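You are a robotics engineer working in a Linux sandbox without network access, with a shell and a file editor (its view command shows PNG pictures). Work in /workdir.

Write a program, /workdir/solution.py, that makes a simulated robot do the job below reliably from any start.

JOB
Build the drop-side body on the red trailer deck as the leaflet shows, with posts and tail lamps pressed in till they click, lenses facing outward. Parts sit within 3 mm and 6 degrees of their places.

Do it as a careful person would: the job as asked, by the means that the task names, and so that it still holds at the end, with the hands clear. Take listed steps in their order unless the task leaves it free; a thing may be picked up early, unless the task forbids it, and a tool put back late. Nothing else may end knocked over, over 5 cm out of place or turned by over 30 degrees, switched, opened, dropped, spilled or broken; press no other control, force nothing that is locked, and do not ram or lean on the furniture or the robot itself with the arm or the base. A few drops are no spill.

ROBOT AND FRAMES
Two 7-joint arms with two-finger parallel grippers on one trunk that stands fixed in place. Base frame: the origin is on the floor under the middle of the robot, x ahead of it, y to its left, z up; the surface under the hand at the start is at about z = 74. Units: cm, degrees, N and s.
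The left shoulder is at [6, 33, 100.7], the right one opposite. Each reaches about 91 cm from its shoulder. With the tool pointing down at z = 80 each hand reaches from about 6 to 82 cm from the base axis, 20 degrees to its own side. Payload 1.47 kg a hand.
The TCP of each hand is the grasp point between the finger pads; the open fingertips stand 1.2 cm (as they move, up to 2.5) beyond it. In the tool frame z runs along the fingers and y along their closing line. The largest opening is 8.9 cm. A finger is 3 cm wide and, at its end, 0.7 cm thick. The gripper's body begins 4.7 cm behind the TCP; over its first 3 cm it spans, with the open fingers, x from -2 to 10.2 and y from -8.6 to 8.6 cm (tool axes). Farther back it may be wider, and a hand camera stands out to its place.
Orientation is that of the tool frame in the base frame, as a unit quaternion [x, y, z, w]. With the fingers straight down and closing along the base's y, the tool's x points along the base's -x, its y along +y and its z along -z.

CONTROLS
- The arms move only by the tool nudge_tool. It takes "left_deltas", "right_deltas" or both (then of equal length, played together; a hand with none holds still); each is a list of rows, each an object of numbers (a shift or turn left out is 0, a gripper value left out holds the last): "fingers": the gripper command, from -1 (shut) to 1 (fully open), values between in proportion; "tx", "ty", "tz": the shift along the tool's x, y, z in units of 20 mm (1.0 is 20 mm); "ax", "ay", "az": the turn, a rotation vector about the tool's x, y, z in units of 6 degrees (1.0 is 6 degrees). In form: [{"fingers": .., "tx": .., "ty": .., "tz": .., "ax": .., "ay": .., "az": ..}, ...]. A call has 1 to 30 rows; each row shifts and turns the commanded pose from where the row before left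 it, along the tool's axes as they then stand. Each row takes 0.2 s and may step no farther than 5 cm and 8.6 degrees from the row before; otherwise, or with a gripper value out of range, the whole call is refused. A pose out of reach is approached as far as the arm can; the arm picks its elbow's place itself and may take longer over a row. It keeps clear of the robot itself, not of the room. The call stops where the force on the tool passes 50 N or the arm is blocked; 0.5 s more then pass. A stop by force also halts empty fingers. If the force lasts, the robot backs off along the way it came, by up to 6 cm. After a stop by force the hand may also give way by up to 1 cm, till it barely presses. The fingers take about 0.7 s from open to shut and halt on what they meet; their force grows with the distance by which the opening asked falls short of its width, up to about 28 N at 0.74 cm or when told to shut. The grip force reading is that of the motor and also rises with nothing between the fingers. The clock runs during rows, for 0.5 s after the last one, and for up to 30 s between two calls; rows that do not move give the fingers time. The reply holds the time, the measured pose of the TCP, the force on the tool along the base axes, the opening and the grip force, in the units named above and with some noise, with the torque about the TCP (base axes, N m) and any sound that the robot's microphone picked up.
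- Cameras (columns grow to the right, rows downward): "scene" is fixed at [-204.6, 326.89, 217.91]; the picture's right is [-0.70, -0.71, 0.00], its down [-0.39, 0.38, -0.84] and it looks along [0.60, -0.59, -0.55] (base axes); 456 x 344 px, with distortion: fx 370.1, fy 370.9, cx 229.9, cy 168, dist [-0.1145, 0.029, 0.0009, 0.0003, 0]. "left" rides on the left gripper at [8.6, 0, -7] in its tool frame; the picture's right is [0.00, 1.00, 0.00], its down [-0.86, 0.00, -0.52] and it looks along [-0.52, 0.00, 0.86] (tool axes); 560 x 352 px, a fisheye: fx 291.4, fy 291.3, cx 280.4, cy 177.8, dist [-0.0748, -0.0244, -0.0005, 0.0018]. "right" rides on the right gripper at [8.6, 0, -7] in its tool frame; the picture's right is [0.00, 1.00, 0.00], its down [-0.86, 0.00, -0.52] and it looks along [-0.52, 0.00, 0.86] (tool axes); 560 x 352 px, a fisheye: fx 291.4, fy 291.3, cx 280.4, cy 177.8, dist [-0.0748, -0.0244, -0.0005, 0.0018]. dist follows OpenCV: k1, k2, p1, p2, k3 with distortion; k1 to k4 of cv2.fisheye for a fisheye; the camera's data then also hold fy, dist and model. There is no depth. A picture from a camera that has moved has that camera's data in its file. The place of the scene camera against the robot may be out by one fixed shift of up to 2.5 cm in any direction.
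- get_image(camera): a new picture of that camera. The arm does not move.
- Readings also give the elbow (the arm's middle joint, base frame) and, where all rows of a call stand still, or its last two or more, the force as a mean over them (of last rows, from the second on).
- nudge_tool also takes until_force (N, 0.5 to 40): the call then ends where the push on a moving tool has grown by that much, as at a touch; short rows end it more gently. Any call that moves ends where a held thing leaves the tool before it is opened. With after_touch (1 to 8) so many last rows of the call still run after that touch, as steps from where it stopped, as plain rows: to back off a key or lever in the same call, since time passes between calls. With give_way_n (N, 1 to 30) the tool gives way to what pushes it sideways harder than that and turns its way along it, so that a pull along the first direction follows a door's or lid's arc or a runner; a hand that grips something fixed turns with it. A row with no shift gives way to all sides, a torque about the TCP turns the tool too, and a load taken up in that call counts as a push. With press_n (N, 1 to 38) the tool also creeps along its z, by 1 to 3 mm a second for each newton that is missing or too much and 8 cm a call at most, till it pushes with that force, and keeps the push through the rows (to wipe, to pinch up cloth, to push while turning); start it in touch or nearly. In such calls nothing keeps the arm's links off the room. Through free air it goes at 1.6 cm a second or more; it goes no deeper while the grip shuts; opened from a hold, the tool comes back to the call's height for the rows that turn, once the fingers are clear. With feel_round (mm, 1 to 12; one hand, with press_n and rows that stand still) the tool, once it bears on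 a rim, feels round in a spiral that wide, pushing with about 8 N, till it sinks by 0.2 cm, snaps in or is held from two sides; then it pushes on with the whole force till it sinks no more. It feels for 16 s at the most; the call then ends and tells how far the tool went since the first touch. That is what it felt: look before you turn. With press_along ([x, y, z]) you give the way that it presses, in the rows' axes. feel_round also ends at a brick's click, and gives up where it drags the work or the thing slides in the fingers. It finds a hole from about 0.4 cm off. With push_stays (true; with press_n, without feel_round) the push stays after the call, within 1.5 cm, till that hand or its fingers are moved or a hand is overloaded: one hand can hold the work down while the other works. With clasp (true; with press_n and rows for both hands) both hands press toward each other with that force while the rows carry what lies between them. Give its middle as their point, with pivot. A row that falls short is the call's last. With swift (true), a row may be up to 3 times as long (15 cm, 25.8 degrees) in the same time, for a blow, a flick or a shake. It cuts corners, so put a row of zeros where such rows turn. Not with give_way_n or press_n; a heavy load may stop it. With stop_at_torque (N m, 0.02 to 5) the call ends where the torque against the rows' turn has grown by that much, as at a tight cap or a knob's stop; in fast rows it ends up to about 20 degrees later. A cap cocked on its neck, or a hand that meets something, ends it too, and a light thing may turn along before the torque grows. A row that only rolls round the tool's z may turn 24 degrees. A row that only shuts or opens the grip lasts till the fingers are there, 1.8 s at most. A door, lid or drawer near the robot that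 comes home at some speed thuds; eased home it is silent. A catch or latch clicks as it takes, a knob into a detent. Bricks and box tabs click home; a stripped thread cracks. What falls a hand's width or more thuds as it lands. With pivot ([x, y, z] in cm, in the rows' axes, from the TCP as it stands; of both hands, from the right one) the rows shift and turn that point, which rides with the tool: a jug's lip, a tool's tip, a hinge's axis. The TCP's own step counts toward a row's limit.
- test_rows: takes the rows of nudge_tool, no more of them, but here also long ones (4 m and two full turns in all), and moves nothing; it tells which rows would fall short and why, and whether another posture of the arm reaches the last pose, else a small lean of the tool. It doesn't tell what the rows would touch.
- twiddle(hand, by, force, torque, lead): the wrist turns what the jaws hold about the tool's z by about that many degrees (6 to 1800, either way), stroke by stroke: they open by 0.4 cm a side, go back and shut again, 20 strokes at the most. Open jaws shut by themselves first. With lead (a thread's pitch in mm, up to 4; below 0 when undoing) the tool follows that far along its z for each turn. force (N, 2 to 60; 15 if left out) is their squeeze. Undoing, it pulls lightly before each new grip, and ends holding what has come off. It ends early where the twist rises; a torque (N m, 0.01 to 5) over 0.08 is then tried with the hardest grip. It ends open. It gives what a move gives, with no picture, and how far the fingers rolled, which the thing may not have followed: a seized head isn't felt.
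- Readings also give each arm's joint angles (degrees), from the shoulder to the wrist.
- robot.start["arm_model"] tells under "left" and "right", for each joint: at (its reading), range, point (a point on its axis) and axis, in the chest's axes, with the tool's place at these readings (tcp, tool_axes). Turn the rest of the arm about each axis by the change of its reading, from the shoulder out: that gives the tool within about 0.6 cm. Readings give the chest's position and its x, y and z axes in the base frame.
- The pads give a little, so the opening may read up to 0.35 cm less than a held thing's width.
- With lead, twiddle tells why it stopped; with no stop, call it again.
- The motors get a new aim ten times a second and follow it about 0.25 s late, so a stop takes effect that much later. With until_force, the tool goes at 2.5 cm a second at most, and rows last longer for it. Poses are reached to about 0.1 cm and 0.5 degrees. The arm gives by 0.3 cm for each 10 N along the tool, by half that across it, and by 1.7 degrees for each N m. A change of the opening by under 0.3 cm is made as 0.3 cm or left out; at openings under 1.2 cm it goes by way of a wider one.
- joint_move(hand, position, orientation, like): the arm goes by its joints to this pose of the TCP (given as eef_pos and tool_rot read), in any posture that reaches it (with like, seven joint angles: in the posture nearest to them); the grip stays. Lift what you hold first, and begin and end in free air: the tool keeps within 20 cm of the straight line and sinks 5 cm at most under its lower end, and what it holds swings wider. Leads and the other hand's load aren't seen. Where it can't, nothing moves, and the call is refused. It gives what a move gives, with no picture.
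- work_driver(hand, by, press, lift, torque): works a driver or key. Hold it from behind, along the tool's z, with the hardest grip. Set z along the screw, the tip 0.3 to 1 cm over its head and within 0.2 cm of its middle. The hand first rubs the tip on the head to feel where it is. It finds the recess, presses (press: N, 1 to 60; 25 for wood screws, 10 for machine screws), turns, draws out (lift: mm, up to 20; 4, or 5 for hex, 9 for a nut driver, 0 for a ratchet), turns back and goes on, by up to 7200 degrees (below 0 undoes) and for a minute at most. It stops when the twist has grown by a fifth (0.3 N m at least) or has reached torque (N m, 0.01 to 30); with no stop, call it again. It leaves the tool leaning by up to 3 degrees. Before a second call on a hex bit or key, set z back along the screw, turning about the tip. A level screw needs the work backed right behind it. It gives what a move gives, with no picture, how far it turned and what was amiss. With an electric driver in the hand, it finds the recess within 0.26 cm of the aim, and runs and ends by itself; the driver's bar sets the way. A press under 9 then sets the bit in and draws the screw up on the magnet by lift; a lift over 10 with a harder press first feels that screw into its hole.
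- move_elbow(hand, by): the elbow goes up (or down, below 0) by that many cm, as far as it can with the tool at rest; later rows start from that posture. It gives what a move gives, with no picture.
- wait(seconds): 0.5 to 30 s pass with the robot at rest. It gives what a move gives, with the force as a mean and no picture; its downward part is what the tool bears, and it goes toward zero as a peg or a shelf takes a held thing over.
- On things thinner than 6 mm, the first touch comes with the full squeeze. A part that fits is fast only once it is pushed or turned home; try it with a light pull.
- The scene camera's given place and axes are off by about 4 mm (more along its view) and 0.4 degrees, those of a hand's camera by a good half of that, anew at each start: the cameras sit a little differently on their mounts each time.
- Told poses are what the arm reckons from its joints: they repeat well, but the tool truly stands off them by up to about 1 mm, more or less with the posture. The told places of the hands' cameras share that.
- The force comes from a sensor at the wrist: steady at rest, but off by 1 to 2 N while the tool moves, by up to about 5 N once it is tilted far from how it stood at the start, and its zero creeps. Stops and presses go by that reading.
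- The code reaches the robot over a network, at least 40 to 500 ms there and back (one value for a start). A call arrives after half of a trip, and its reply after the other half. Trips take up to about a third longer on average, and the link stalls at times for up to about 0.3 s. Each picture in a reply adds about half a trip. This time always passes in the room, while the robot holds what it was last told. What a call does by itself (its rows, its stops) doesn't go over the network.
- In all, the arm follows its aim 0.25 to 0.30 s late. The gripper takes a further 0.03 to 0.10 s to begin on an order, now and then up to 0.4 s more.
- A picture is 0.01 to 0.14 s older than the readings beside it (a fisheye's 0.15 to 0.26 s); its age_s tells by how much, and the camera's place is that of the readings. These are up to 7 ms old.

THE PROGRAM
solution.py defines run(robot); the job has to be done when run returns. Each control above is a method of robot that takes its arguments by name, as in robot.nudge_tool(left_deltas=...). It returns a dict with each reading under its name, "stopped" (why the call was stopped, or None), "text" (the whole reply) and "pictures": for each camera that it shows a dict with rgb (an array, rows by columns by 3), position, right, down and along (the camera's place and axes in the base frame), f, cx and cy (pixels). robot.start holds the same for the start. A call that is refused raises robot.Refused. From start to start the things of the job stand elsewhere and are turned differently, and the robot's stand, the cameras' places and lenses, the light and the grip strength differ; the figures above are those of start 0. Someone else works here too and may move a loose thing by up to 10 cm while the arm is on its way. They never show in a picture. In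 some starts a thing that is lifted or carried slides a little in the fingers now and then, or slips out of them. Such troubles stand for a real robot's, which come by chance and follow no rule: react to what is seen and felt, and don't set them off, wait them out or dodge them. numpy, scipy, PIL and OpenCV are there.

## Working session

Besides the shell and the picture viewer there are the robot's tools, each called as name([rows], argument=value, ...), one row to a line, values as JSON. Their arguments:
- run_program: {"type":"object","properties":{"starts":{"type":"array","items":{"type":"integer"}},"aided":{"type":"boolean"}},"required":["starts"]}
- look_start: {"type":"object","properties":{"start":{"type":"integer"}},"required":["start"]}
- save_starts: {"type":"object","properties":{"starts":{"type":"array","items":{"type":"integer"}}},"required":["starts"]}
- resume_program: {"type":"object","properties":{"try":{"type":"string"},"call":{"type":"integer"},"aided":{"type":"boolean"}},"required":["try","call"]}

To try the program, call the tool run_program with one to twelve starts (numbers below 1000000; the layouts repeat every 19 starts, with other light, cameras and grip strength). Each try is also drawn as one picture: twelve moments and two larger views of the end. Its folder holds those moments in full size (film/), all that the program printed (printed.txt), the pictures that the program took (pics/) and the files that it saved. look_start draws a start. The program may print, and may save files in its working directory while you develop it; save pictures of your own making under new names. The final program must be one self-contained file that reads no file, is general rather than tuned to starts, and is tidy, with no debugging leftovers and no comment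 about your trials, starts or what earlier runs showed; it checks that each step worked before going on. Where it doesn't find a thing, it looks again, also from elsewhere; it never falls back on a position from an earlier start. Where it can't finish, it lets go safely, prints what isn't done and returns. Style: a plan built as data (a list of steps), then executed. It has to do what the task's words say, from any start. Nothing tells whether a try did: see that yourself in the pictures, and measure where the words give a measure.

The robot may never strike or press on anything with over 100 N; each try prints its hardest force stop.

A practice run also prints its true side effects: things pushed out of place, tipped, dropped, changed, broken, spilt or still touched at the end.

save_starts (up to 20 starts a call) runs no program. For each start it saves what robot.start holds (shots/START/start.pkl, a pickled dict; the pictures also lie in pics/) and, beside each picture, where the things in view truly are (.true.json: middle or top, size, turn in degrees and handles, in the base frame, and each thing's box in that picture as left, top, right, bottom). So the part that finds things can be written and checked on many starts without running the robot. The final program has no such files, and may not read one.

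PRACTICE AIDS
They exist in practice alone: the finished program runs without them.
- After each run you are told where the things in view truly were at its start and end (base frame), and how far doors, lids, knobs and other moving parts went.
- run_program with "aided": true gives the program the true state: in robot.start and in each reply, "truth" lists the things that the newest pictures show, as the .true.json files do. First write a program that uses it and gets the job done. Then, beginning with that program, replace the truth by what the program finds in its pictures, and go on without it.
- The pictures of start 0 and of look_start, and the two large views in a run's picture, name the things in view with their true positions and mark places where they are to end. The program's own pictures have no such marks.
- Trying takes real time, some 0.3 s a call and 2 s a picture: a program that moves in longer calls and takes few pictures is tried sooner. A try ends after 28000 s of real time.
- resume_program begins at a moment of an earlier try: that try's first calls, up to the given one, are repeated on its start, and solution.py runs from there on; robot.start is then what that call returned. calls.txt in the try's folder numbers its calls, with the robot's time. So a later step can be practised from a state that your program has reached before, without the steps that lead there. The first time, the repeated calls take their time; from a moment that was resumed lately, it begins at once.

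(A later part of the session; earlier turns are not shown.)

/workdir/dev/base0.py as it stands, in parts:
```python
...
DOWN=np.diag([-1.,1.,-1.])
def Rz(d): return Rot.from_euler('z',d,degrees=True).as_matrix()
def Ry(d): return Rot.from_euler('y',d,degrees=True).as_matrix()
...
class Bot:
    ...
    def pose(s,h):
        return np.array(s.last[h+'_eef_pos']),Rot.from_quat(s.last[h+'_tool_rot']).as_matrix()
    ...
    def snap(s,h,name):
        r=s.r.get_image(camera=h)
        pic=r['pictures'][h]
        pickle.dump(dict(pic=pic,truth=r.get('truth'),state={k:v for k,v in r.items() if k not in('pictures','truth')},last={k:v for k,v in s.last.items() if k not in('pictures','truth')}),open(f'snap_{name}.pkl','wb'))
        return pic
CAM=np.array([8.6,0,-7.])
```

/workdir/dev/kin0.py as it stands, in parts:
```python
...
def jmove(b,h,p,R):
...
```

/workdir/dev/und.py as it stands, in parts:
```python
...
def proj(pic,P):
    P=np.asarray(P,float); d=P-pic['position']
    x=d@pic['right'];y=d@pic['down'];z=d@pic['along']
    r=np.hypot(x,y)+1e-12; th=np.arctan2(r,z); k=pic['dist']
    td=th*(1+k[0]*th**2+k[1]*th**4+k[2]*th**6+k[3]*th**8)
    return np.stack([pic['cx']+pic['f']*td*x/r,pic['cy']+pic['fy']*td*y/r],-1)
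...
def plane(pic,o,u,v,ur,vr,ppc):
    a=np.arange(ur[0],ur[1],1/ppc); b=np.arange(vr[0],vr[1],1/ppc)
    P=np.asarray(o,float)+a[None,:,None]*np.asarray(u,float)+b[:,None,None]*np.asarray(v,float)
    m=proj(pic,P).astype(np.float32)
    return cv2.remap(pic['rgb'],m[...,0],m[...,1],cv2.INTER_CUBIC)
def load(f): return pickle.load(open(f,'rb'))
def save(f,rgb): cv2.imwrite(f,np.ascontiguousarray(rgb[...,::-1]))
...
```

```bash
cd /workdir; grep -v -E "side panel|roof bow|body post|headboard|tailgate|^jmove" runs/007_start3/printed.txt | cut -c1-150
```

```text
  T trailer deck [44.8, -4.8, 76.3] [43.4, 18.2, 4.6] 88.0 0 [74.0, 78.6]
  T ridge pole [74.5, -10.6, 77.4] [35.6, 1.2, 1.2] -94.0 11 [76.7, 78.1]
  T model toolbox [53.8, 32.2, 75.5] [2.9, 5.7, 3.1] -103.0 0 [74.0, 77.1]
  T model fire extinguisher [67.1, 37.3, 76.1] [1.4, 1.4, 4.3] -157.0 0 [74.0, 78.3]
move left [50.  15.  81.3] err [ 0.01 -0.06  0.02] 0.49 None 14.5 [] [23.1, 14.5, -0.9, 126.5, 0.9, 39.0, 111.9]
F clock: 18.2
left_eef_pos: [50.04, 14.96, 81.14]
left_tool_rot: [0.705, 0.709, 0.0, 0.0]
left_wrist_force: [-16.3, 7.2, 34.6]
left_mean force: [-14.98, 6.54, 31.86]
left_still pressing with: 36
left_wrist_torque: [0.15, 0.41, 0.0]
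left_width: 0.0
left_grip_force: 22.8
left_joint angles: [23.4, 14.9, -1.1, 126.4, 0.5, 38.7, 112.2]
left_elbow: [17.6, 28.1, 127.71]
right_eef_pos: [34.94, -45.04, 106.0
  T tail lamp [66.7, 3.1, 74.6] [1.3, 3.4, 2.7] 40.0 90 [74.0, 75.3]
move left [50 15 92] err [-0.03  0.02 -1.77] 0.23 None 19.9 [] [23.3, 5.3, -1.1, 121.7, 0.2, 53.0, 111.8]
move left [33  8 79] err [-0.08 -0.03 -0.15] 0.40 None 24.1 [] [41.2, 1.3, 1.8, 150.0, -0.7, 28.8, 133.9]
move left [36.5  8.  79. ] err [-0.66  0.17  0.05] 0.79 None 28.4 [] [39.1, 4.6, 0.6, 145.2, 0.0, 30.8, 129.1]
F [-14.6, 3.3, 4.9] None []
  T trailer deck [45.3, -4.8, 76.3] [43.4, 18.2, 4.6] 86.0 0 [74.0, 78.6]
move left [33  8 79] err [ 0.7  -0.17  0.02] 0.75 None 29.6 [] [40.5, 1.9, 1.7, 149.1, 0.0, 28.5, 132.6]
move left [33  8 92] err [-0.07  0.03  0.03] 0.00 None 30.9 [] [39.8, -16.5, 2.9, 141.9, 1.0, 54.5, 132.0]
move left [68.   9.  76.9] err [ 0.07  0.06 -0.15] 0.16 None 35.9 [] [20.2, 52.2, 1.4, 72.4, -1.4, 55.6, 21.8]
move left [68.  12.5 76.9] err [ 0.02 -0.01  0.09] 0.41 None 40.2 [] [17.3, 49.0, 1.3, 77.9, -1.0, 52.7, 18.8]
F [0.2, -0.3, -0.1] None []
move left [68.   9.  76.9] err [0.08 0.12 0.08] 0.00 None 42.2 [] [20.1, 52.0, 1.4, 72.5, -1.4, 55.7, 21.8]
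move left [68  9 92] err [-0.07  0.04 -0.22] 0.16 None 43.7 [] [20.2, 43.0, 1.6, 63.1, -1.1, 74.1, 21.7]
```

```bash
cd /workdir; cat >> dev/und.py <<'E'
def grid(im,ur,vr,ppc,step=1):
    im=im.copy()
    for a in np.arange(np.ceil(ur[0]),ur[1],step):
        x=int(round((a-ur[0])*ppc)); cv2.line(im,(x,0),(x,8),(255,255,0),1); cv2.putText(im,'%g'%a,(x+1,20),0,0.38,(255,255,0),1)
        for b in np.arange(np.ceil(vr[0]),vr[1],step):
            y=int(round((b-vr[0])*ppc)); im[y:y+2,x:x+2]=(0,255,255)
    for b in np.arange(np.ceil(vr[0]),vr[1],step):
        y=int(round((b-vr[0])*ppc)); cv2.line(im,(0,y),(8,y),(255,255,0),1); cv2.putText(im,'%g'%b,(9,y+4),0,0.38,(255,255,0),1)
    return im
def axes(yaw):
    a=np.radians(yaw); return np.array([np.cos(a),np.sin(a),0]),np.array([-np.sin(a),np.cos(a),0])
E
python3 - <<'E'
import sys; sys.path.insert(0,'dev')
from und import *
r='runs/005_start3'
u,v=axes(88); o=[44.8,-4.8,78.6]
ims=[]
for n,ur in (('front1',(-23,-13)),('rear1',(13,23)),('top0',(-5,5))):
    ims.append(grid(plane(load(f'{r}/snap_{n}.pkl')['pic'],o,u,v,ur,(-10,10),55),ur,(-10,10),55))
save('v/a.png',np.hstack(ims))
E
```

```text
(no output)
```

View /workdir/v/a.png

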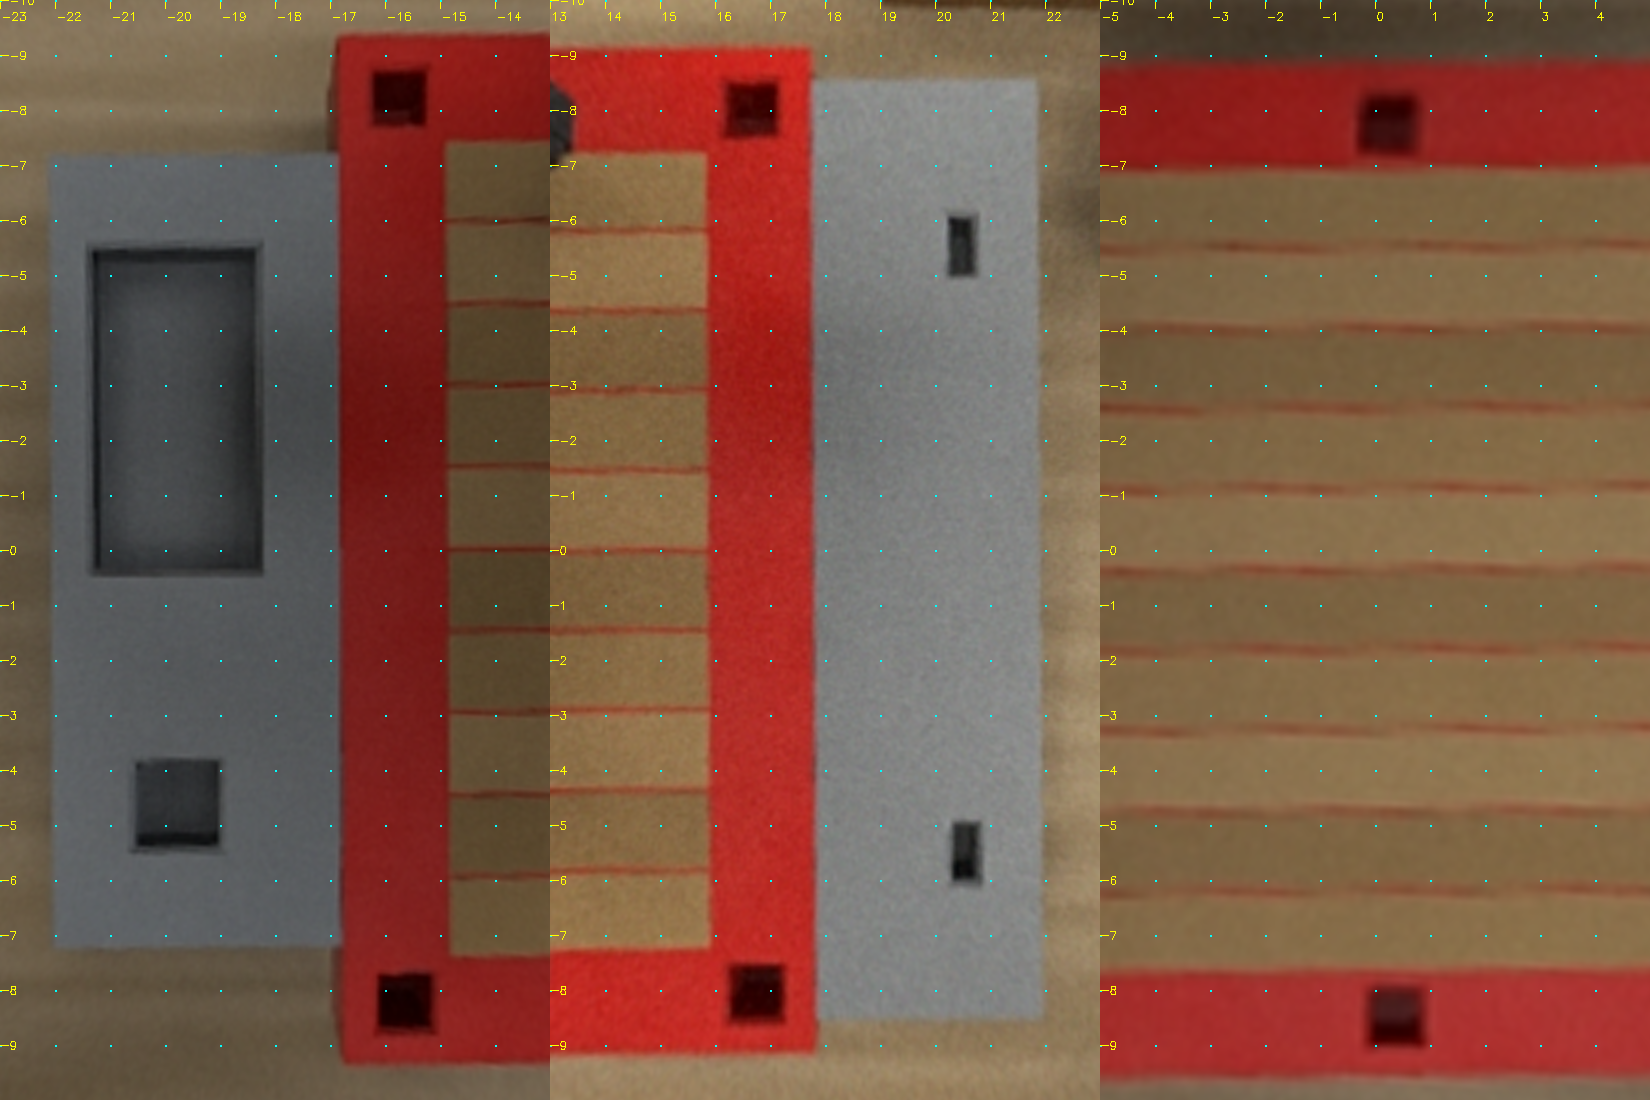

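```bash
cd /workdir; cat > dev/reach.py <<'E'
import json,numpy as np,sys
sys.path.insert(0,'dev')
from und import axes
S={'L':np.array([6,33,100.7]),'R':np.array([6,-33,100.7])}
def slack(h,p,z):
    d=p-24.7*z-S[h]; a=d@z; b=np.sqrt(d@d-a*a); return 64.3-np.hypot(a,b-7.6)
def mint(h,p,t):
    for a in range(0,91,5):
        for sg in (1,-1):
            z=np.cos(np.radians(a))*np.array([0,0,-1.])+sg*np.sin(np.radians(a))*t
            if slack(h,p,z)>0: return a
    return 99
def oop(h,p,t):
    n=np.cross(t,[0,0,1.]); n*=np.sign(n@(p-S[h]))
    for o in range(0,40,2):
        for a in range(0,50,5):
          for sg in (1,-1):
            z=np.cos(np.radians(a))*np.array([0,0,-1.])+sg*np.sin(np.radians(a))*t
            z=np.cos(np.radians(o))*z+np.sin(np.radians(o))*n
            if slack(h,p,z)>0: return o,a
for s in range(19):
    T={}
    for c in ('scene','left','right'):
        for t in json.load(open(f'shots/{s}/pics/000_{c}.true.json'))['things']: T.setdefault(t['name'],[]).append(t)
    d=T['trailer deck'][0]; u,v=axes(d['yaw']); o=np.array(d['centre'][:2]+[0])+0.5*u
    P=lambda a,b,z:o+a*u+b*v+[0,0,z]
    posts=[min(mint('R',P(a,b,85),u),mint('R',P(a,b,85),v)) for a in(-16,0,16) for b in(-8,8)]
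    pan=[(mint('L',P(a,b,84.5),t),mint('R',P(a,b,84.5),t)) for a,b,t in((-8,-8,u),(-8,8,u),(8,-8,u),(8,8,u),(-16,0,v),(16,0,v))]
    bows=[mint('R',P(a,0,91),v) for a in(-16,0,16)]
    hb=T['headboard'][0]; tg=T['striped tailgate'][0]; t=axes(hb['yaw'])[0]
    pl=T['ridge pole'][0]; tp=axes(pl['yaw'])[0]
    print(s,'postR',posts,'pan',' '.join('%d/%d'%x for x in pan),'bow',bows,'hb',oop('L',np.array(hb['centre'][:2]+[82.5]),t),'tg',oop('L',np.array(tg['centre'][:2]+[80.5]),t),'pole',oop('R',np.array(pl['centre'][:2]+[79]),tp))
E
python3 dev/reach.py
```

```text
0 postR [0, 20, 0, 0, 0, 0] pan 0/0 5/10 0/0 40/0 0/0 25/0 bow [5, 0, 0] hb (0, 25) tg (0, 0) pole (0, 15)
1 postR [0, 5, 0, 0, 0, 0] pan 0/0 0/0 0/0 40/0 0/0 40/0 bow [0, 0, 0] hb (0, 25) tg (0, 0) pole (0, 5)
2 postR [0, 0, 0, 0, 0, 0] pan 0/0 0/0 0/0 0/0 0/0 0/0 bow [0, 0, 0] hb (6, 15) tg (0, 0) pole (2, 40)
3 postR [0, 0, 0, 0, 0, 0] pan 0/0 0/0 0/0 0/0 0/0 0/0 bow [0, 0, 0] hb (0, 0) tg (0, 0) pole (0, 5)
4 postR [0, 35, 0, 5, 0, 0] pan 0/0 0/25 0/0 30/0 0/15 15/0 bow [15, 0, 0] hb (2, 40) tg (0, 20) pole (2, 35)
5 postR [0, 0, 0, 0, 0, 0] pan 0/0 0/0 35/0 0/0 0/0 30/0 bow [0, 0, 0] hb (18, 0) tg (8, 10) pole (0, 0)
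6 postR [0, 45, 0, 10, 0, 0] pan 0/0 15/30 0/0 60/0 0/20 15/0 bow [25, 0, 0] hb (12, 0) tg (4, 0) pole (12, 40)
7 postR [0, 0, 0, 0, 0, 0] pan 0/0 0/0 0/0 0/0 0/0 0/0 bow [0, 0, 0] hb (0, 0) tg (0, 0) pole (0, 0)
8 postR [0, 0, 0, 0, 0, 0] pan 0/0 0/0 0/0 0/0 0/0 0/0 bow [0, 0, 0] hb (0, 0) tg (0, 0) pole (0, 0)
9 postR [0, 0, 0, 0, 0, 0] pan 0/0 0/0 0/0 0/0 0/0 0/0 bow [0, 0, 0] hb (8, 10) tg (0, 10) pole (0, 0)
10 postR [0, 0, 0, 0, 0, 0] pan 0/0 10/0 5/0 60/0 0/0 99/0 bow [0, 0, 0] hb (0, 5) tg (0, 0) pole (0, 0)
11 postR [0, 15, 0, 0, 0, 0] pan 0/0 0/5 0/0 15/0 0/0 15/0 bow [0, 0, 0] hb (10, 45) tg (2, 40) pole (0, 30)
12 postR [0, 0, 0, 0, 0, 0] pan 0/0 0/0 0/0 0/0 0/0 0/0 bow [0, 0, 0] hb (8, 0) tg (0, 0) pole (0, 10)
13 postR [0, 10, 0, 0, 0, 0] pan 0/0 0/0 0/0 5/0 0/0 10/0 bow [0, 0, 0] hb (2, 0) tg (0, 0) pole (2, 45)
14 postR [0, 35, 0, 5, 0, 0] pan 0/0 0/25 0/0 25/0 0/10 10/0 bow [15, 0, 0] hb (4, 25) tg (0, 0) pole (6, 40)
15 postR [0, 0, 0, 0, 0, 0] pan 0/0 0/0 0/0 0/0 0/0 0/0 bow [0, 0, 0] hb (0, 20) tg (0, 0) pole (0, 10)
16 postR [0, 0, 0, 0, 0, 0] pan 0/0 0/0 0/0 0/0 0/0 0/0 bow [0, 0, 0] hb (2, 0) tg (0, 0) pole (0, 10)
17 postR [0, 0, 0, 0, 0, 0] pan 0/0 40/0 0/0 0/0 35/0 0/0 bow [0, 0, 0] hb (0, 40) tg (0, 0) pole (0, 0)
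18 postR [0, 0, 0, 0, 0, 0] pan 0/0 0/0 25/0 5/0 0/0 99/0 bow [0, 0, 0] hb (12, 25) tg (4, 20) pole (12, 25)
```

```bash
cd /workdir; cat > dev/ex4.py <<'E'
def run(robot):
    b=Bot(robot)
    def fing(h,f):
        b.last=robot.nudge_tool(**{h+'_deltas':[{'fingers':f},{},{}]}); print('fing',f,b.last[h+'_width'],b.last[h+'_grip_force'],b.last['clock'])
    def snap2(n):
        b.snap('left',n); 
    Rl=Rz(-90)@Ry(-58.8)@DOWN
    jmove(b,'right',[50,-12,100],Rz(90)@DOWN)
    jmove(b,'left',np.array([50,20,104])-Rl@CAM,Rl)
    for f in (1,0.3,-0.4,-1):
        fing('right',f); snap2(f'y{f}'); b.snap('right',f'own{f}')
    jmove(b,'right',[50,-4,100],Rz(-90)@DOWN)
    for f in (-1,-0.4,0.3,1):
        fing('right',f); snap2(f'yy{f}')
    jmove(b,'right',[50,-4,100],Rz(0)@DOWN)
    snap2('x1'); fing('right',-0.6); snap2('x-0.6')
    jmove(b,'left',[35,45,104],DOWN)
    h='right'; R=Rz(60)@DOWN; p=np.array([60,-20,90.])
    jmove(b,h,p,R)
    def st(n):
        q,Q=b.pose(h); print(n,np.round(R.T@(q-p),2),np.round(Rot.from_matrix(R.T@Q).as_rotvec(degrees=True),2),b.last[h+'_wrist_force'],b.last['clock'])
    st('0')
    for i in range(2): b.last=robot.wait(seconds=1); st('wait')
    for k,vals in (('tx',[.02,.02,.02,.02,-.02,-.02,-.02,-.02]),('ty',[.02,.02,.02,.02,-.02,-.02,-.02,-.02]),('tz',[.5,.5,.02,.02,.02,-.02,-.02,-.02,-1]),('az',[.3,.3,.3,-.3,-.3,-.3]),('ay',[.3,.3,.3,-.3,-.3,-.3])):
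        for v in vals:
            b.last=robot.nudge_tool(right_deltas=[{k:v/2 if k[0]=='t' else v/6}]); st(k+str(v))
    print(b.last.keys())
E
cat dev/base0.py dev/kin0.py dev/ex4.py > solution.py
```

```text
(no output)
```

run_program(starts=[3])

```text
start 3: the program ran to its end; ended at 83 s after 68 calls; force stops 0; side effects: none; picture: runs/008_start3/film.png
truly, at the start (base frame, cm): trailer deck middle [44.8, -4.8, 76.3], turned 88.0 degrees; side panel middle [59.8, 20.6, 77.1], turned -91.0 degrees; side panel middle [63.1, 20.5, 77.1], turned -91.0 degrees; side panel middle [66.4, 20.4, 77.1], turned -91.0 degrees; side panel middle [69.7, 20.4, 77.1], turned -91.0 degrees; striped tailgate middle [73.0, 20.3, 77.1], turned -91.0 degrees; headboard middle [76.3, 20.2, 78.2], turned -91.0 degrees; roof bow middle [48.6, -45.3, 79.0], turned -69.0 degrees; roof bow middle [52.3, -43.8, 79.0], turned -69.0 degrees; roof bow middle [56.0, -42.3, 79.0], turned -69.0 degrees; ridge pole middle [74.5, -10.6, 77.4], turned -94.0 degrees; model toolbox middle [53.8, 32.2, 75.5], turned -103.0 degrees; model fire extinguisher middle [67.1, 37.3, 76.1], turned -157.0 degrees; body post middle [74.6, -34.6, 78.5], turned -119.0 degrees; body post middle [78.8, -37.0, 78.5], turned -119.0 degrees; body post middle [72.2, -38.9, 78.5], turned -119.0 degrees
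truly, at the end (base frame, cm): trailer deck middle [44.8, -4.8, 76.3], turned 88.0 degrees; side panel middle [59.8, 20.6, 77.1], turned -91.0 degrees; striped tailgate middle [73.0, 20.3, 77.1], turned -91.0 degrees; headboard middle [76.3, 20.2, 78.2], turned -91.0 degrees; roof bow middle [48.6, -45.3, 79.0], turned -69.0 degrees; roof bow middle [52.3, -43.8, 79.0], turned -69.0 degrees; roof bow middle [56.0, -42.3, 79.0], turned -69.0 degrees; ridge pole middle [74.5, -10.6, 77.4], turned -94.0 degrees; model toolbox middle [53.8, 32.2, 75.5], turned -103.0 degrees; body post middle [74.6, -34.6, 78.5], turned -119.0 degrees; body post middle [78.8, -37.0, 78.5], turned -119.0 degrees; body post middle [72.2, -38.9, 78.5], turned -119.0 degrees; body post middle [76.4, -41.2, 78.5], turned -119.0 degrees; body post middle [69.9, -43.1, 78.5], turned -119.0 degrees; body post middle [74.1, -45.4, 78.5], turned -119.0 degrees; tail lamp middle [66.7, 3.1, 74.6], turned 40.0 degrees
] 55.2
tx-0.02 [ 0.04 -0.03  0.03] [-0.26 -0.02 -0.16] [0.3, 0.0, -0.3] 56.1
ty0.02 [ 0.04 -0.03  0.03] [-0.26 -0.02 -0.16] [0.0, 0.1, -0.1] 57.1
ty0.02 [-0.01  0.08  0.01] [-0.26 -0.02 -0.16] [0.0, 0.1, 0.0] 58.0
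ty0.02 [-0.    0.07  0.01] [-0.26 -0.02 -0.16] [-0.1, 0.3, -0.1] 58.9
ty0.02 [-0.    0.07  0.01] [-0.26 -0.02 -0.16] [-0.2, 0.1, -0.2] 59.8
ty-0.02 [-0.    0.07  0.01] [-0.26 -0.02 -0.16] [0.0, 0.0, -0.3] 60.7
ty-0.02 [-0.    0.07  0.01] [-0.26 -0.02 -0.16] [-0.1, 0.1, -0.1] 61.6
ty-0.02 [-0.    0.07  0.01] [-0.26 -0.02 -0.16] [0.2, 0.1, -0.3] 62.5
ty-0.02 [ 0.05 -0.04  0.01] [-0.26 -0.02 -0.16] [0.0, 0.3, -0.3] 63.5
tz0.5 [-0.02  0.05  0.47] [-0.26 -0.02 -0.16] [0.1, 0.0, -0.1] 64.4
tz0.5 [0.05 0.01 1.02] [-0.26 -0.02 -0.16] [0.2, 0.2, -0.4] 65.3
tz0.02 [ 0.04 -0.01  0.99] [-0.26 -0.02 -0.16] [0.1, 0.3, -0.2] 66.2
tz0.02 [ 0.04 -0.01  0.99] [-0.26 -0.02 -0.16] [0.3, 0.2, -0.1] 67.1
tz0.02 [ 0.02 -0.04  1.09] [-0.26 -0.02 -0.16] [0.0, 0.1, -0.4] 68.0
tz-0.02 [ 0.02 -0.04  1.08] [-0.26 -0.02 -0.16] [0.1, 0.1, -0.1] 68.9
tz-0.02 [ 0.02 -0.04  0.96] [-0.26 -0.02 -0.16] [0.2, 0.0, -0.1] 69.8
tz-0.02 [ 0.03 -0.03  0.98] [-0.26 -0.02 -0.16] [0.3, 0.0, -0.1] 70.8
tz-1 [ 0.06 -0.01 -0.01] [-0.26 -0.02 -0.16] [0.0, 0.0, -0.3] 71.7
az0.3 [ 0.05 -0.03 -0.03] [-0.26 -0.02  0.25] [0.3, 0.3, 0.0] 72.6
az0.3 [ 0.05 -0.03 -0.03] [-0.26 -0.02  0.25] [0.2, 0.1, -0.1] 73.5
az0.3 [-0.04 -0.02 -0.01] [-0.16  0.04  0.77] [0.0, 0.1, 0.2] 74.3
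az-0.3 [-0.03 -0.03 -0.02] [-0.16  0.04  0.77] [0.1, 0.0, -0.1] 75.3
az-0.3 [-0.03 -0.03 -0.01] [-0.26 -0.02  0.25] [0.0, 0.1, 0.0] 76.2
az-0.3 [-0.03 -0.03 -0.01] [-0.26 -0.02  0.25] [0.0, 0.0, 0.1] 77.1
ay0.3 [-0.02  0.   -0.01] [ 0.14  0.21 -0.26] [0.1, -0.2, -0.3] 78.0
ay0.3 [0.02 0.03 0.  ] [ 0.11  0.73 -0.26] [0.1, -0.2, -0.3] 78.9
ay0.3 [-0.    0.01 -0.01] [ 0.17  0.63 -0.26] [0.0, -0.4, -0.1] 79.8
ay-0.3 [-0.    0.01 -0.01] [ 0.17  0.63 -0.26] [0.1, -0.2, -0.2] 80.7
ay-0.3 [-0.    0.01 -0.01] [ 0.17  0.63 -0.26] [0.0, -0.2, -0.2] 81.7
ay-0.3 [ 0.02 -0.   -0.01] [-0.26 -0.02 -0.16] [0.2, -0.1, -0.1] 82.5
dict_keys(['stopped', 'text', 'clock', 'left_eef_pos', 'left_tool_rot', 'left_wrist_force', 'left_wrist_torque', 'left_width', 'left_grip_force', 'left_joint angles', 'left_elbow', 'right_eef_pos', 'right_tool_rot', 'right_wrist_force', 'right_wrist_torque', 'right_width', 'right_grip_force', 'right_joint angles', 'right_elbow', "right joints allow a turn about the tool's z of", 'chest position', 'chest axes', 'pictures'])
```

```bash
cd /workdir; cut -c1-150 runs/008_start3/printed.txt; python3 - <<'E'
import sys; sys.path.insert(0,'dev')
from und import *
from scipy.spatial.transform import Rotation as Rot
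r='runs/008_start3'
ims=[]
for n in ['yy1','yy0.3','yy-0.4','yy-1','x1','x-0.6']:
    d=load(f'{r}/snap_{n}.pkl'); p=np.array(d['state']['right_eef_pos']); R=Rot.from_quat(d['state']['right_tool_rot']).as_matrix()
    pic=d['pic']; pic['rgb']=(255*(pic['rgb']/255.)**0.55).astype(np.uint8)
    u=R[:,1] if n[0]=='y' else R[:,0]
    ur=(-10,10) if n[0]=='y' else (-7,13)
    ims.append(grid(plane(pic,p,u,R[:,2],ur,(-18,4),30),ur,(-18,4),30))
save('v/a.png',np.vstack([np.hstack(ims[:3]),np.hstack(ims[3:])]))
E
```

```text
jmove right [ 50 -12 100] err [-0.03  0.01  0.04] 0.23 None 5.9 s [ 26.   2.   0. 109.  -0.  69. 116.] [ 16.   0. -17.   0.   1.  -0.  -1.]
jmove left [ 50.    9.6 107.7] err [ 0.01  0.07 -0.01] 0.32 None 5.1 s [  6.  -5.   0. 120.  63.  73.  70.] [ 9. -0. -9. -0. -1. -1.  0.]
fing 1 8.88 0.1 12.3
fing 0.3 5.8 0.2 14.6
fing -0.4 2.68 0.1 16.9
fing -1 0.0 22.0 19.0
jmove right [ 50  -4 100] err [-0.01 -0.02  0.01] 0.30 None 4.8 s [ 33.  10.   0.  99.  -0.  71. -57.] [ 2.  0. -2. -0.  1.  0. -1.]
fing -1 0.0 22.9 25.1
fing -0.4 2.68 0.0 26.9
fing 0.3 5.8 0.2 28.9
fing 1 8.88 0.0 30.9
jmove right [ 50  -4 100] err [-0.02 -0.03  0.03] 0.11 None 3.0 s [  33.   10.    0.   99.    0.   71. -147.] [-5.  0.  6.  0. -1.  0.  1.]
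fing -0.6 1.76 0.0 36.1
jmove left [ 35  45 104] err [-0.03  0.11 -0.06] 0.32 None 2.9 s [-22. -32.   0. 135.  -0.  78. 158.] [-2. -0.  1.  0.  1.  0. -1.]
jmove right [ 60. -20.  90.] err [ 0.01 -0.05 -0.04] 0.19 None 6.3 s [ 14.  20.   0. 103.  -0.  58. 134.] [ 3.  0. -3. -0.  1.  0. -1.]
0 [ 0.04 -0.03  0.04] [-0.16  0.04 -0.1 ] [0.2, 0.0, -0.3] 45.3
wait [ 0.04 -0.03  0.03] [-0.26 -0.02 -0.16] [0.2, 0.2, -0.3] 47.0
wait [ 0.04 -0.03  0.03] [-0.26 -0.02 -0.16] [0.0, 0.1, -0.3] 48.7
tx0.02 [ 0.04 -0.03  0.03] [-0.26 -0.02 -0.16] [0.1, 0.1, -0.3] 49.6
tx0.02 [ 0.04 -0.03  0.03] [-0.26 -0.02 -0.16] [0.2, 0.0, -0.4] 50.6
tx0.02 [ 0.04 -0.03  0.03] [-0.26 -0.02 -0.16] [0.1, 0.1, -0.3] 51.6
tx0.02 [ 0.04 -0.03  0.03] [-0.26 -0.02 -0.16] [0.1, -0.1, -0.2] 52.5
tx-0.02 [ 0.04 -0.03  0.03] [-0.26 -0.02 -0.16] [0.4, 0.0, -0.5] 53.4
tx-0.02 [ 0.04 -0.03  0.03] [-0.26 -0.02 -0.16] [0.1, -0.1, -0.4] 54.3
tx-0.02 [ 0.04 -0.03  0.03] [-0.26 -0.02 -0.16] [0.3, 0.1, -0.3] 55.2
tx-0.02 [ 0.04 -0.03  0.03] [-0.26 -0.02 -0.16] [0.3, 0.0, -0.3] 56.1
ty0.02 [ 0.04 -0.03  0.03] [-0.26 -0.02 -0.16] [0.0, 0.1, -0.1] 57.1
ty0.02 [-0.01  0.08  0.01] [-0.26 -0.02 -0.16] [0.0, 0.1, 0.0] 58.0
ty0.02 [-0.    0.07  0.01] [-0.26 -0.02 -0.16] [-0.1, 0.3, -0.1] 58.9
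ty0.02 [-0.    0.07  0.01] [-0.26 -0.02 -0.16] [-0.2, 0.1, -0.2] 59.8
ty-0.02 [-0.    0.07  0.01] [-0.26 -0.02 -0.16] [0.0, 0.0, -0.3] 60.7
ty-0.02 [-0.    0.07  0.01] [-0.26 -0.02 -0.16] [-0.1, 0.1, -0.1] 61.6
ty-0.02 [-0.    0.07  0.01] [-0.26 -0.02 -0.16] [0.2, 0.1, -0.3] 62.5
ty-0.02 [ 0.05 -0.04  0.01] [-0.26 -0.02 -0.16] [0.0, 0.3, -0.3] 63.5
tz0.5 [-0.02  0.05  0.47] [-0.26 -0.02 -0.16] [0.1, 0.0, -0.1] 64.4
tz0.5 [0.05 0.01 1.02] [-0.26 -0.02 -0.16] [0.2, 0.2, -0.4] 65.3
tz0.02 [ 0.04 -0.01  0.99] [-0.26 -0.02 -0.16] [0.1, 0.3, -0.2] 66.2
tz0.02 [ 0.04 -0.01  0.99] [-0.26 -0.02 -0.16] [0.3, 0.2, -0.1] 67.1
tz0.02 [ 0.02 -0.04  1.09] [-0.26 -0.02 -0.16] [0.0, 0.1, -0.4] 68.0
tz-0.02 [ 0.02 -0.04  1.08] [-0.26 -0.02 -0.16] [0.1, 0.1, -0.1] 68.9
tz-0.02 [ 0.02 -0.04  0.96] [-0.26 -0.02 -0.16] [0.2, 0.0, -0.1] 69.8
tz-0.02 [ 0.03 -0.03  0.98] [-0.26 -0.02 -0.16] [0.3, 0.0, -0.1] 70.8
tz-1 [ 0.06 -0.01 -0.01] [-0.26 -0.02 -0.16] [0.0, 0.0, -0.3] 71.7
az0.3 [ 0.05 -0.03 -0.03] [-0.26 -0.02  0.25] [0.3, 0.3, 0.0] 72.6
az0.3 [ 0.05 -0.03 -0.03] [-0.26 -0.02  0.25] [0.2, 0.1, -0.1] 73.5
az0.3 [-0.04 -0.02 -0.01] [-0.16  0.04  0.77] [0.0, 0.1, 0.2] 74.3
az-0.3 [-0.03 -0.03 -0.02] [-0.16  0.04  0.77] [0.1, 0.0, -0.1] 75.3
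az-0.3 [-0.03 -0.03 -0.01] [-0.26 -0.02  0.25] [0.0, 0.1, 0.0] 76.2
az-0.3 [-0.03 -0.03 -0.01] [-0.26 -0.02  0.25] [0.0, 0.0, 0.1] 77.1
ay0.3 [-0.02  0.   -0.01] [ 0.14  0.21 -0.26] [0.1, -0.2, -0.3] 78.0
ay0.3 [0.02 0.03 0.  ] [ 0.11  0.73 -0.26] [0.1, -0.2, -0.3] 78.9
ay0.3 [-0.    0.01 -0.01] [ 0.17  0.63 -0.26] [0.0, -0.4, -0.1] 79.8
ay-0.3 [-0.    0.01 -0.01] [ 0.17  0.63 -0.26] [0.1, -0.2, -0.2] 80.7
ay-0.3 [-0.    0.01 -0.01] [ 0.17  0.63 -0.26] [0.0, -0.2, -0.2] 81.7
ay-0.3 [ 0.02 -0.   -0.01] [-0.26 -0.02 -0.16] [0.2, -0.1, -0.1] 82.5
dict_keys(['stopped', 'text', 'clock', 'left_eef_pos', 'left_tool_rot', 'left_wrist_force', 'left_wrist_torque', 'left_width', 'left_grip_force', 'lefTraceback (most recent call last):
  File "<stdin>", line 7, in <module>
KeyError: 'right_eef_pos'
```

View /workdir/v/a.png

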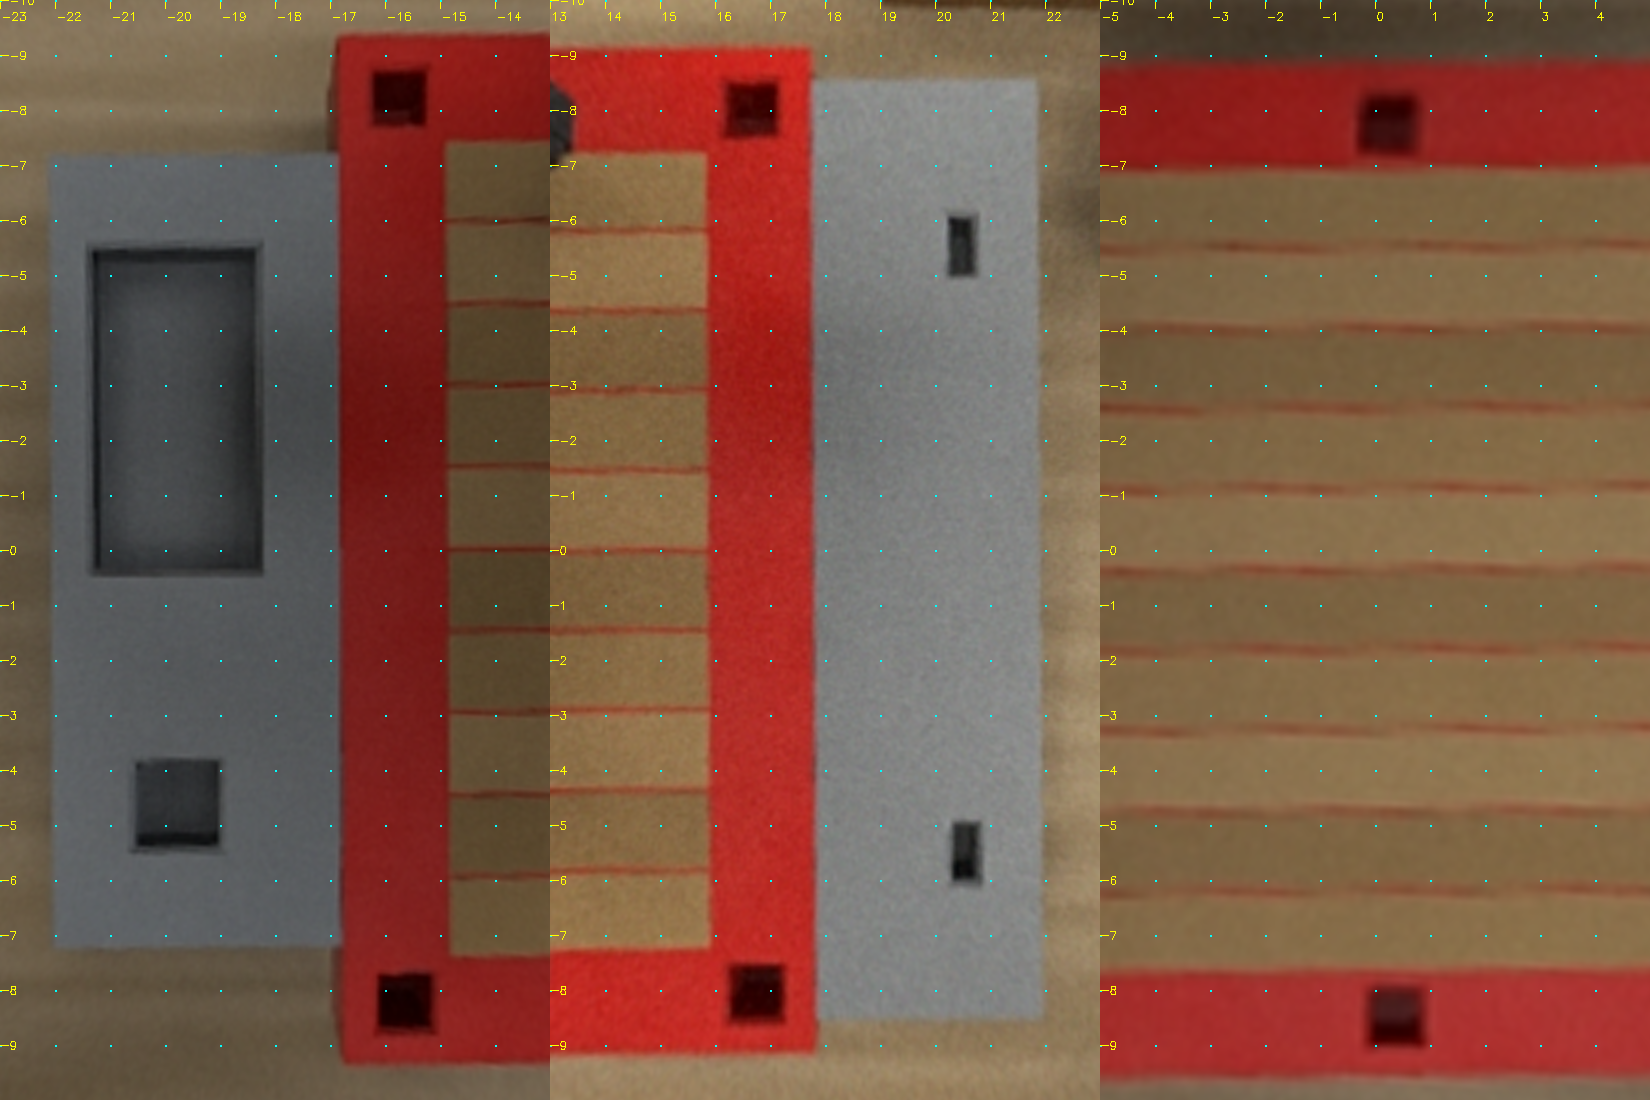

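```bash
cd /workdir; python3 - <<'E'
import sys; sys.path.insert(0,'dev')
from und import *
from scipy.spatial.transform import Rotation as Rot
r='runs/008_start3'
ims=[]
for n in ['yy1','yy0.3','yy-0.4','yy-1','x1','x-0.6']:
    d=load(f'{r}/snap_{n}.pkl'); p=np.array(d['last']['right_eef_pos']); R=Rot.from_quat(d['last']['right_tool_rot']).as_matrix()
    pic=d['pic']; pic['rgb']=(255*(pic['rgb']/255.)**0.55).astype(np.uint8)
    u=R[:,1] if n[0]=='y' else R[:,0]
    ur=(-10,10) if n[0]=='y' else (-7,13)
    ims.append(grid(plane(pic,p,u,R[:,2],ur,(-18,4),27),ur,(-18,4),27))
save('v/a.png',np.vstack([np.hstack(ims[:3]),np.hstack(ims[3:])]))
print(d['state'].keys(), d['state']['text'])
Q=Rot.from_quat(d['last']['left_tool_rot']).as_matrix(); print(Q.T@(pic['position']-d['last']['left_eef_pos']),Q.T@pic['right'],Q.T@pic['down'],Q.T@pic['along'],pic['age_s'])
E
```

```text
dict_keys(['stopped', 'text', 'taken']) taken
[ 8.61449642  0.07905268 -7.00682539] [ 4.32656014e-04  1.00000270e+00 -1.67692585e-04] [-8.55613697e-01  2.98077304e-04 -5.17663330e-01] [-5.17666032e-01  3.59750458e-04  8.55613908e-01] 0.232
```

View /workdir/v/a.png

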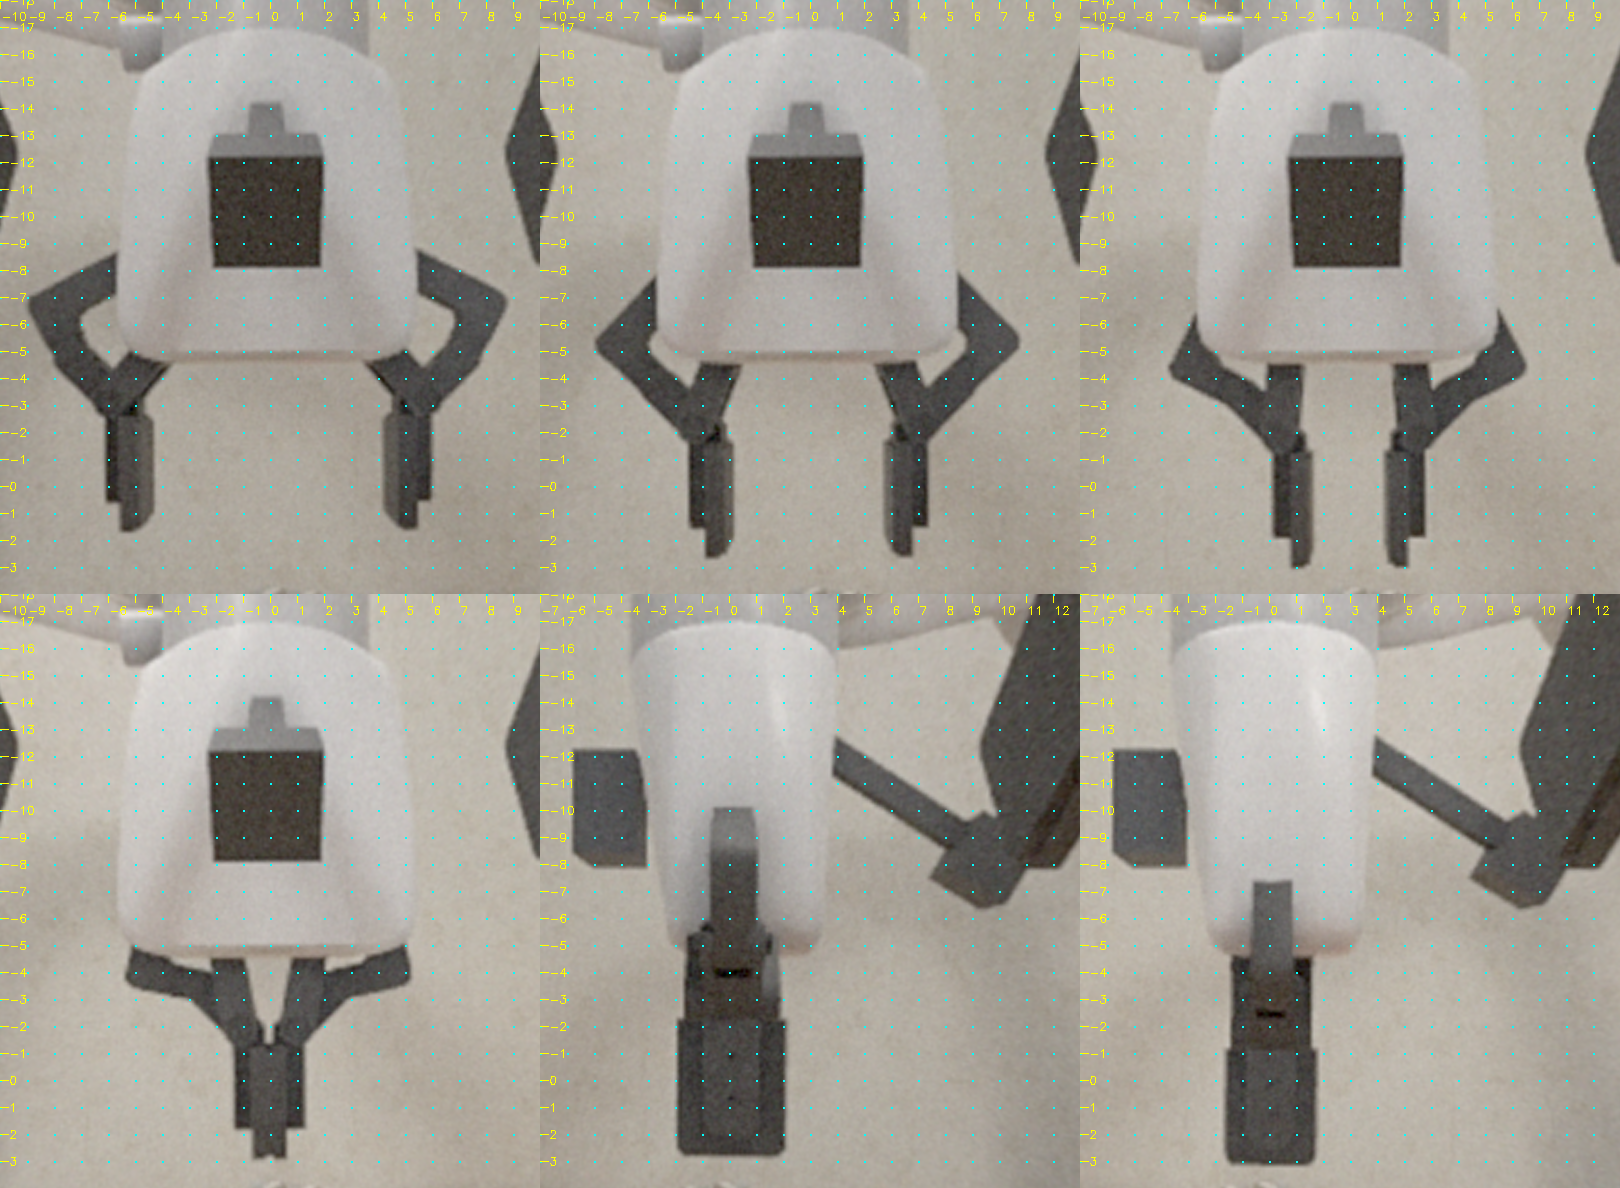

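```bash
cd /workdir; python3 - <<'E'
import sys,json; sys.path.insert(0,'dev')
from und import *
np.set_printoptions(precision=2,suppress=True,linewidth=200)
def samp(pic,P):
    uv=proj(pic,np.array(P)).astype(np.float32)
    ok=(uv[:,0]>60)&(uv[:,0]<500)&(uv[:,1]>3)&(uv[:,1]<215)
    if ok.sum()<1: return np.full(3,np.nan)
    return np.median(cv2.remap(pic['rgb'],uv[ok,:1],uv[ok,1:],cv2.INTER_LINEAR)[:,0],0)
for s in range(19):
    d=load(f'shots/{s}/start.pkl'); T=json.load(open(f'shots/{s}/pics/000_right.true.json'))['things']
    t=T[0]; u,v=axes(t['yaw']); o=np.array(t['centre'][:2]+[78.6])+.5*u
    out=[]
    for h in ('right','left'):
        pic=d['pictures'][h]; im=pic['rgb'][10:200,100:460].reshape(-1,3).astype(float)
        m=np.median(im,0)
        red=samp(pic,[o+a*u+b*v for a in np.arange(-14,15,2.)+.5 for b in(-8.1,8.1)])
        g=samp(pic,[o+a*u+b*v for a,b in((18.5,0),(19.5,2),(19.5,-2),(-19,2),(-20.5,2))])
        out+=[m,red,g]
    print(s,*[np.nan_to_num(x).astype(int) for x in out])
for n in ['post0','post1','bow0','bow4','front0','front2','top0','pole0','lamp0','pan1','pan3','rear0','rear2']:
    pic=load(f'runs/005_start3/snap_{n}.pkl')['pic']; im=pic['rgb']
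    print(n,np.median(im[290:310,135:150].reshape(-1,3),0),np.median(im[10:200,100:460].reshape(-1,3),0))
E
```

```text
0 [121 104  77] [168  36  32] [0 0 0] [163 140 105] [0 0 0] [0 0 0]
1 [125 108  82] [179  40  36] [116 122 126] [153 130  96] [188  39  32] [126 125 124]
2 [120  95  64] [162  36  32] [117 117 112] [137 107  73] [162  32  24] [117 113 107]
3 [126 100  73] [169  43  41] [113 118 123] [144 118  86] [177  38  32] [119 120 119]
4 [141 118  84] [203  43  34] [0 0 0] [142 113  81] [173  32  23] [113 109 105]
5 [116  98  71] [150  33  28] [0 0 0] [127 104  75] [159  32  25] [0 0 0]
6 [124  95  67] [166  33  26] [0 0 0] [162 132  94] [0 0 0] [0 0 0]
7 [113  89  60] [146  37  28] [0 0 0] [151 135 103] [0 0 0] [0 0 0]
8 [112  82  54] [158  32  27] [0 0 0] [146 125  93] [0 0 0] [0 0 0]
9 [108  93  67] [143  30  25] [94 97 95] [136 126  96] [0 0 0] [0 0 0]
10 [120 107  80] [0 0 0] [0 0 0] [135 122  92] [0 0 0] [109 114 113]
11 [109  91  67] [158  33  29] [111 113 112] [164 144 109] [0 0 0] [127 130 131]
12 [135 106  75] [182  42  37] [124 126 128] [160 137 104] [0 0 0] [0 0 0]
13 [125  99  71] [166  35  31] [126 125 125] [150 145 114] [0 0 0] [0 0 0]
14 [120 103  79] [164  39  31] [0 0 0] [130 107  78] [159  29  22] [99 97 95]
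15 [106  85  58] [140  30  26] [ 98 100  99] [160 133  97] [184  39  31] [0 0 0]
16 [135 107  77] [175  39  33] [107 108 105] [170 134  95] [0 0 0] [0 0 0]
17 [137 106  72] [182  40  33] [0 0 0] [148 121  88] [168  31  23] [105 104 102]
18 [111  85  59] [153  31  25] [114 112 110] [120 103  78] [135  30  24] [102 105 106]
post0 [25. 23. 21.] [92. 73. 54.]
post1 [22. 19. 16.] [95. 79. 60.]
bow0 [27. 24. 22.] [99. 84. 65.]
bow4 [28. 26. 24.] [98. 84. 65.]
front0 [29. 24. 20.] [87. 74. 67.]
front2 [32. 29. 28.] [88. 77. 61.]
top0 [30. 28. 27.] [131. 101.  72.]
pole0 [26. 24. 22.] [82. 69. 51.]
lamp0 [5.  4.  4.5] [99. 84. 62.]
pan1 [34. 30. 25.] [70. 59. 51.]
pan3 [28. 22. 17.] [101.  89.  67.]
rear0 [35. 28. 22.] [119. 103.  86.]
rear2 [33. 28. 23.] [118. 101.  83.]
```

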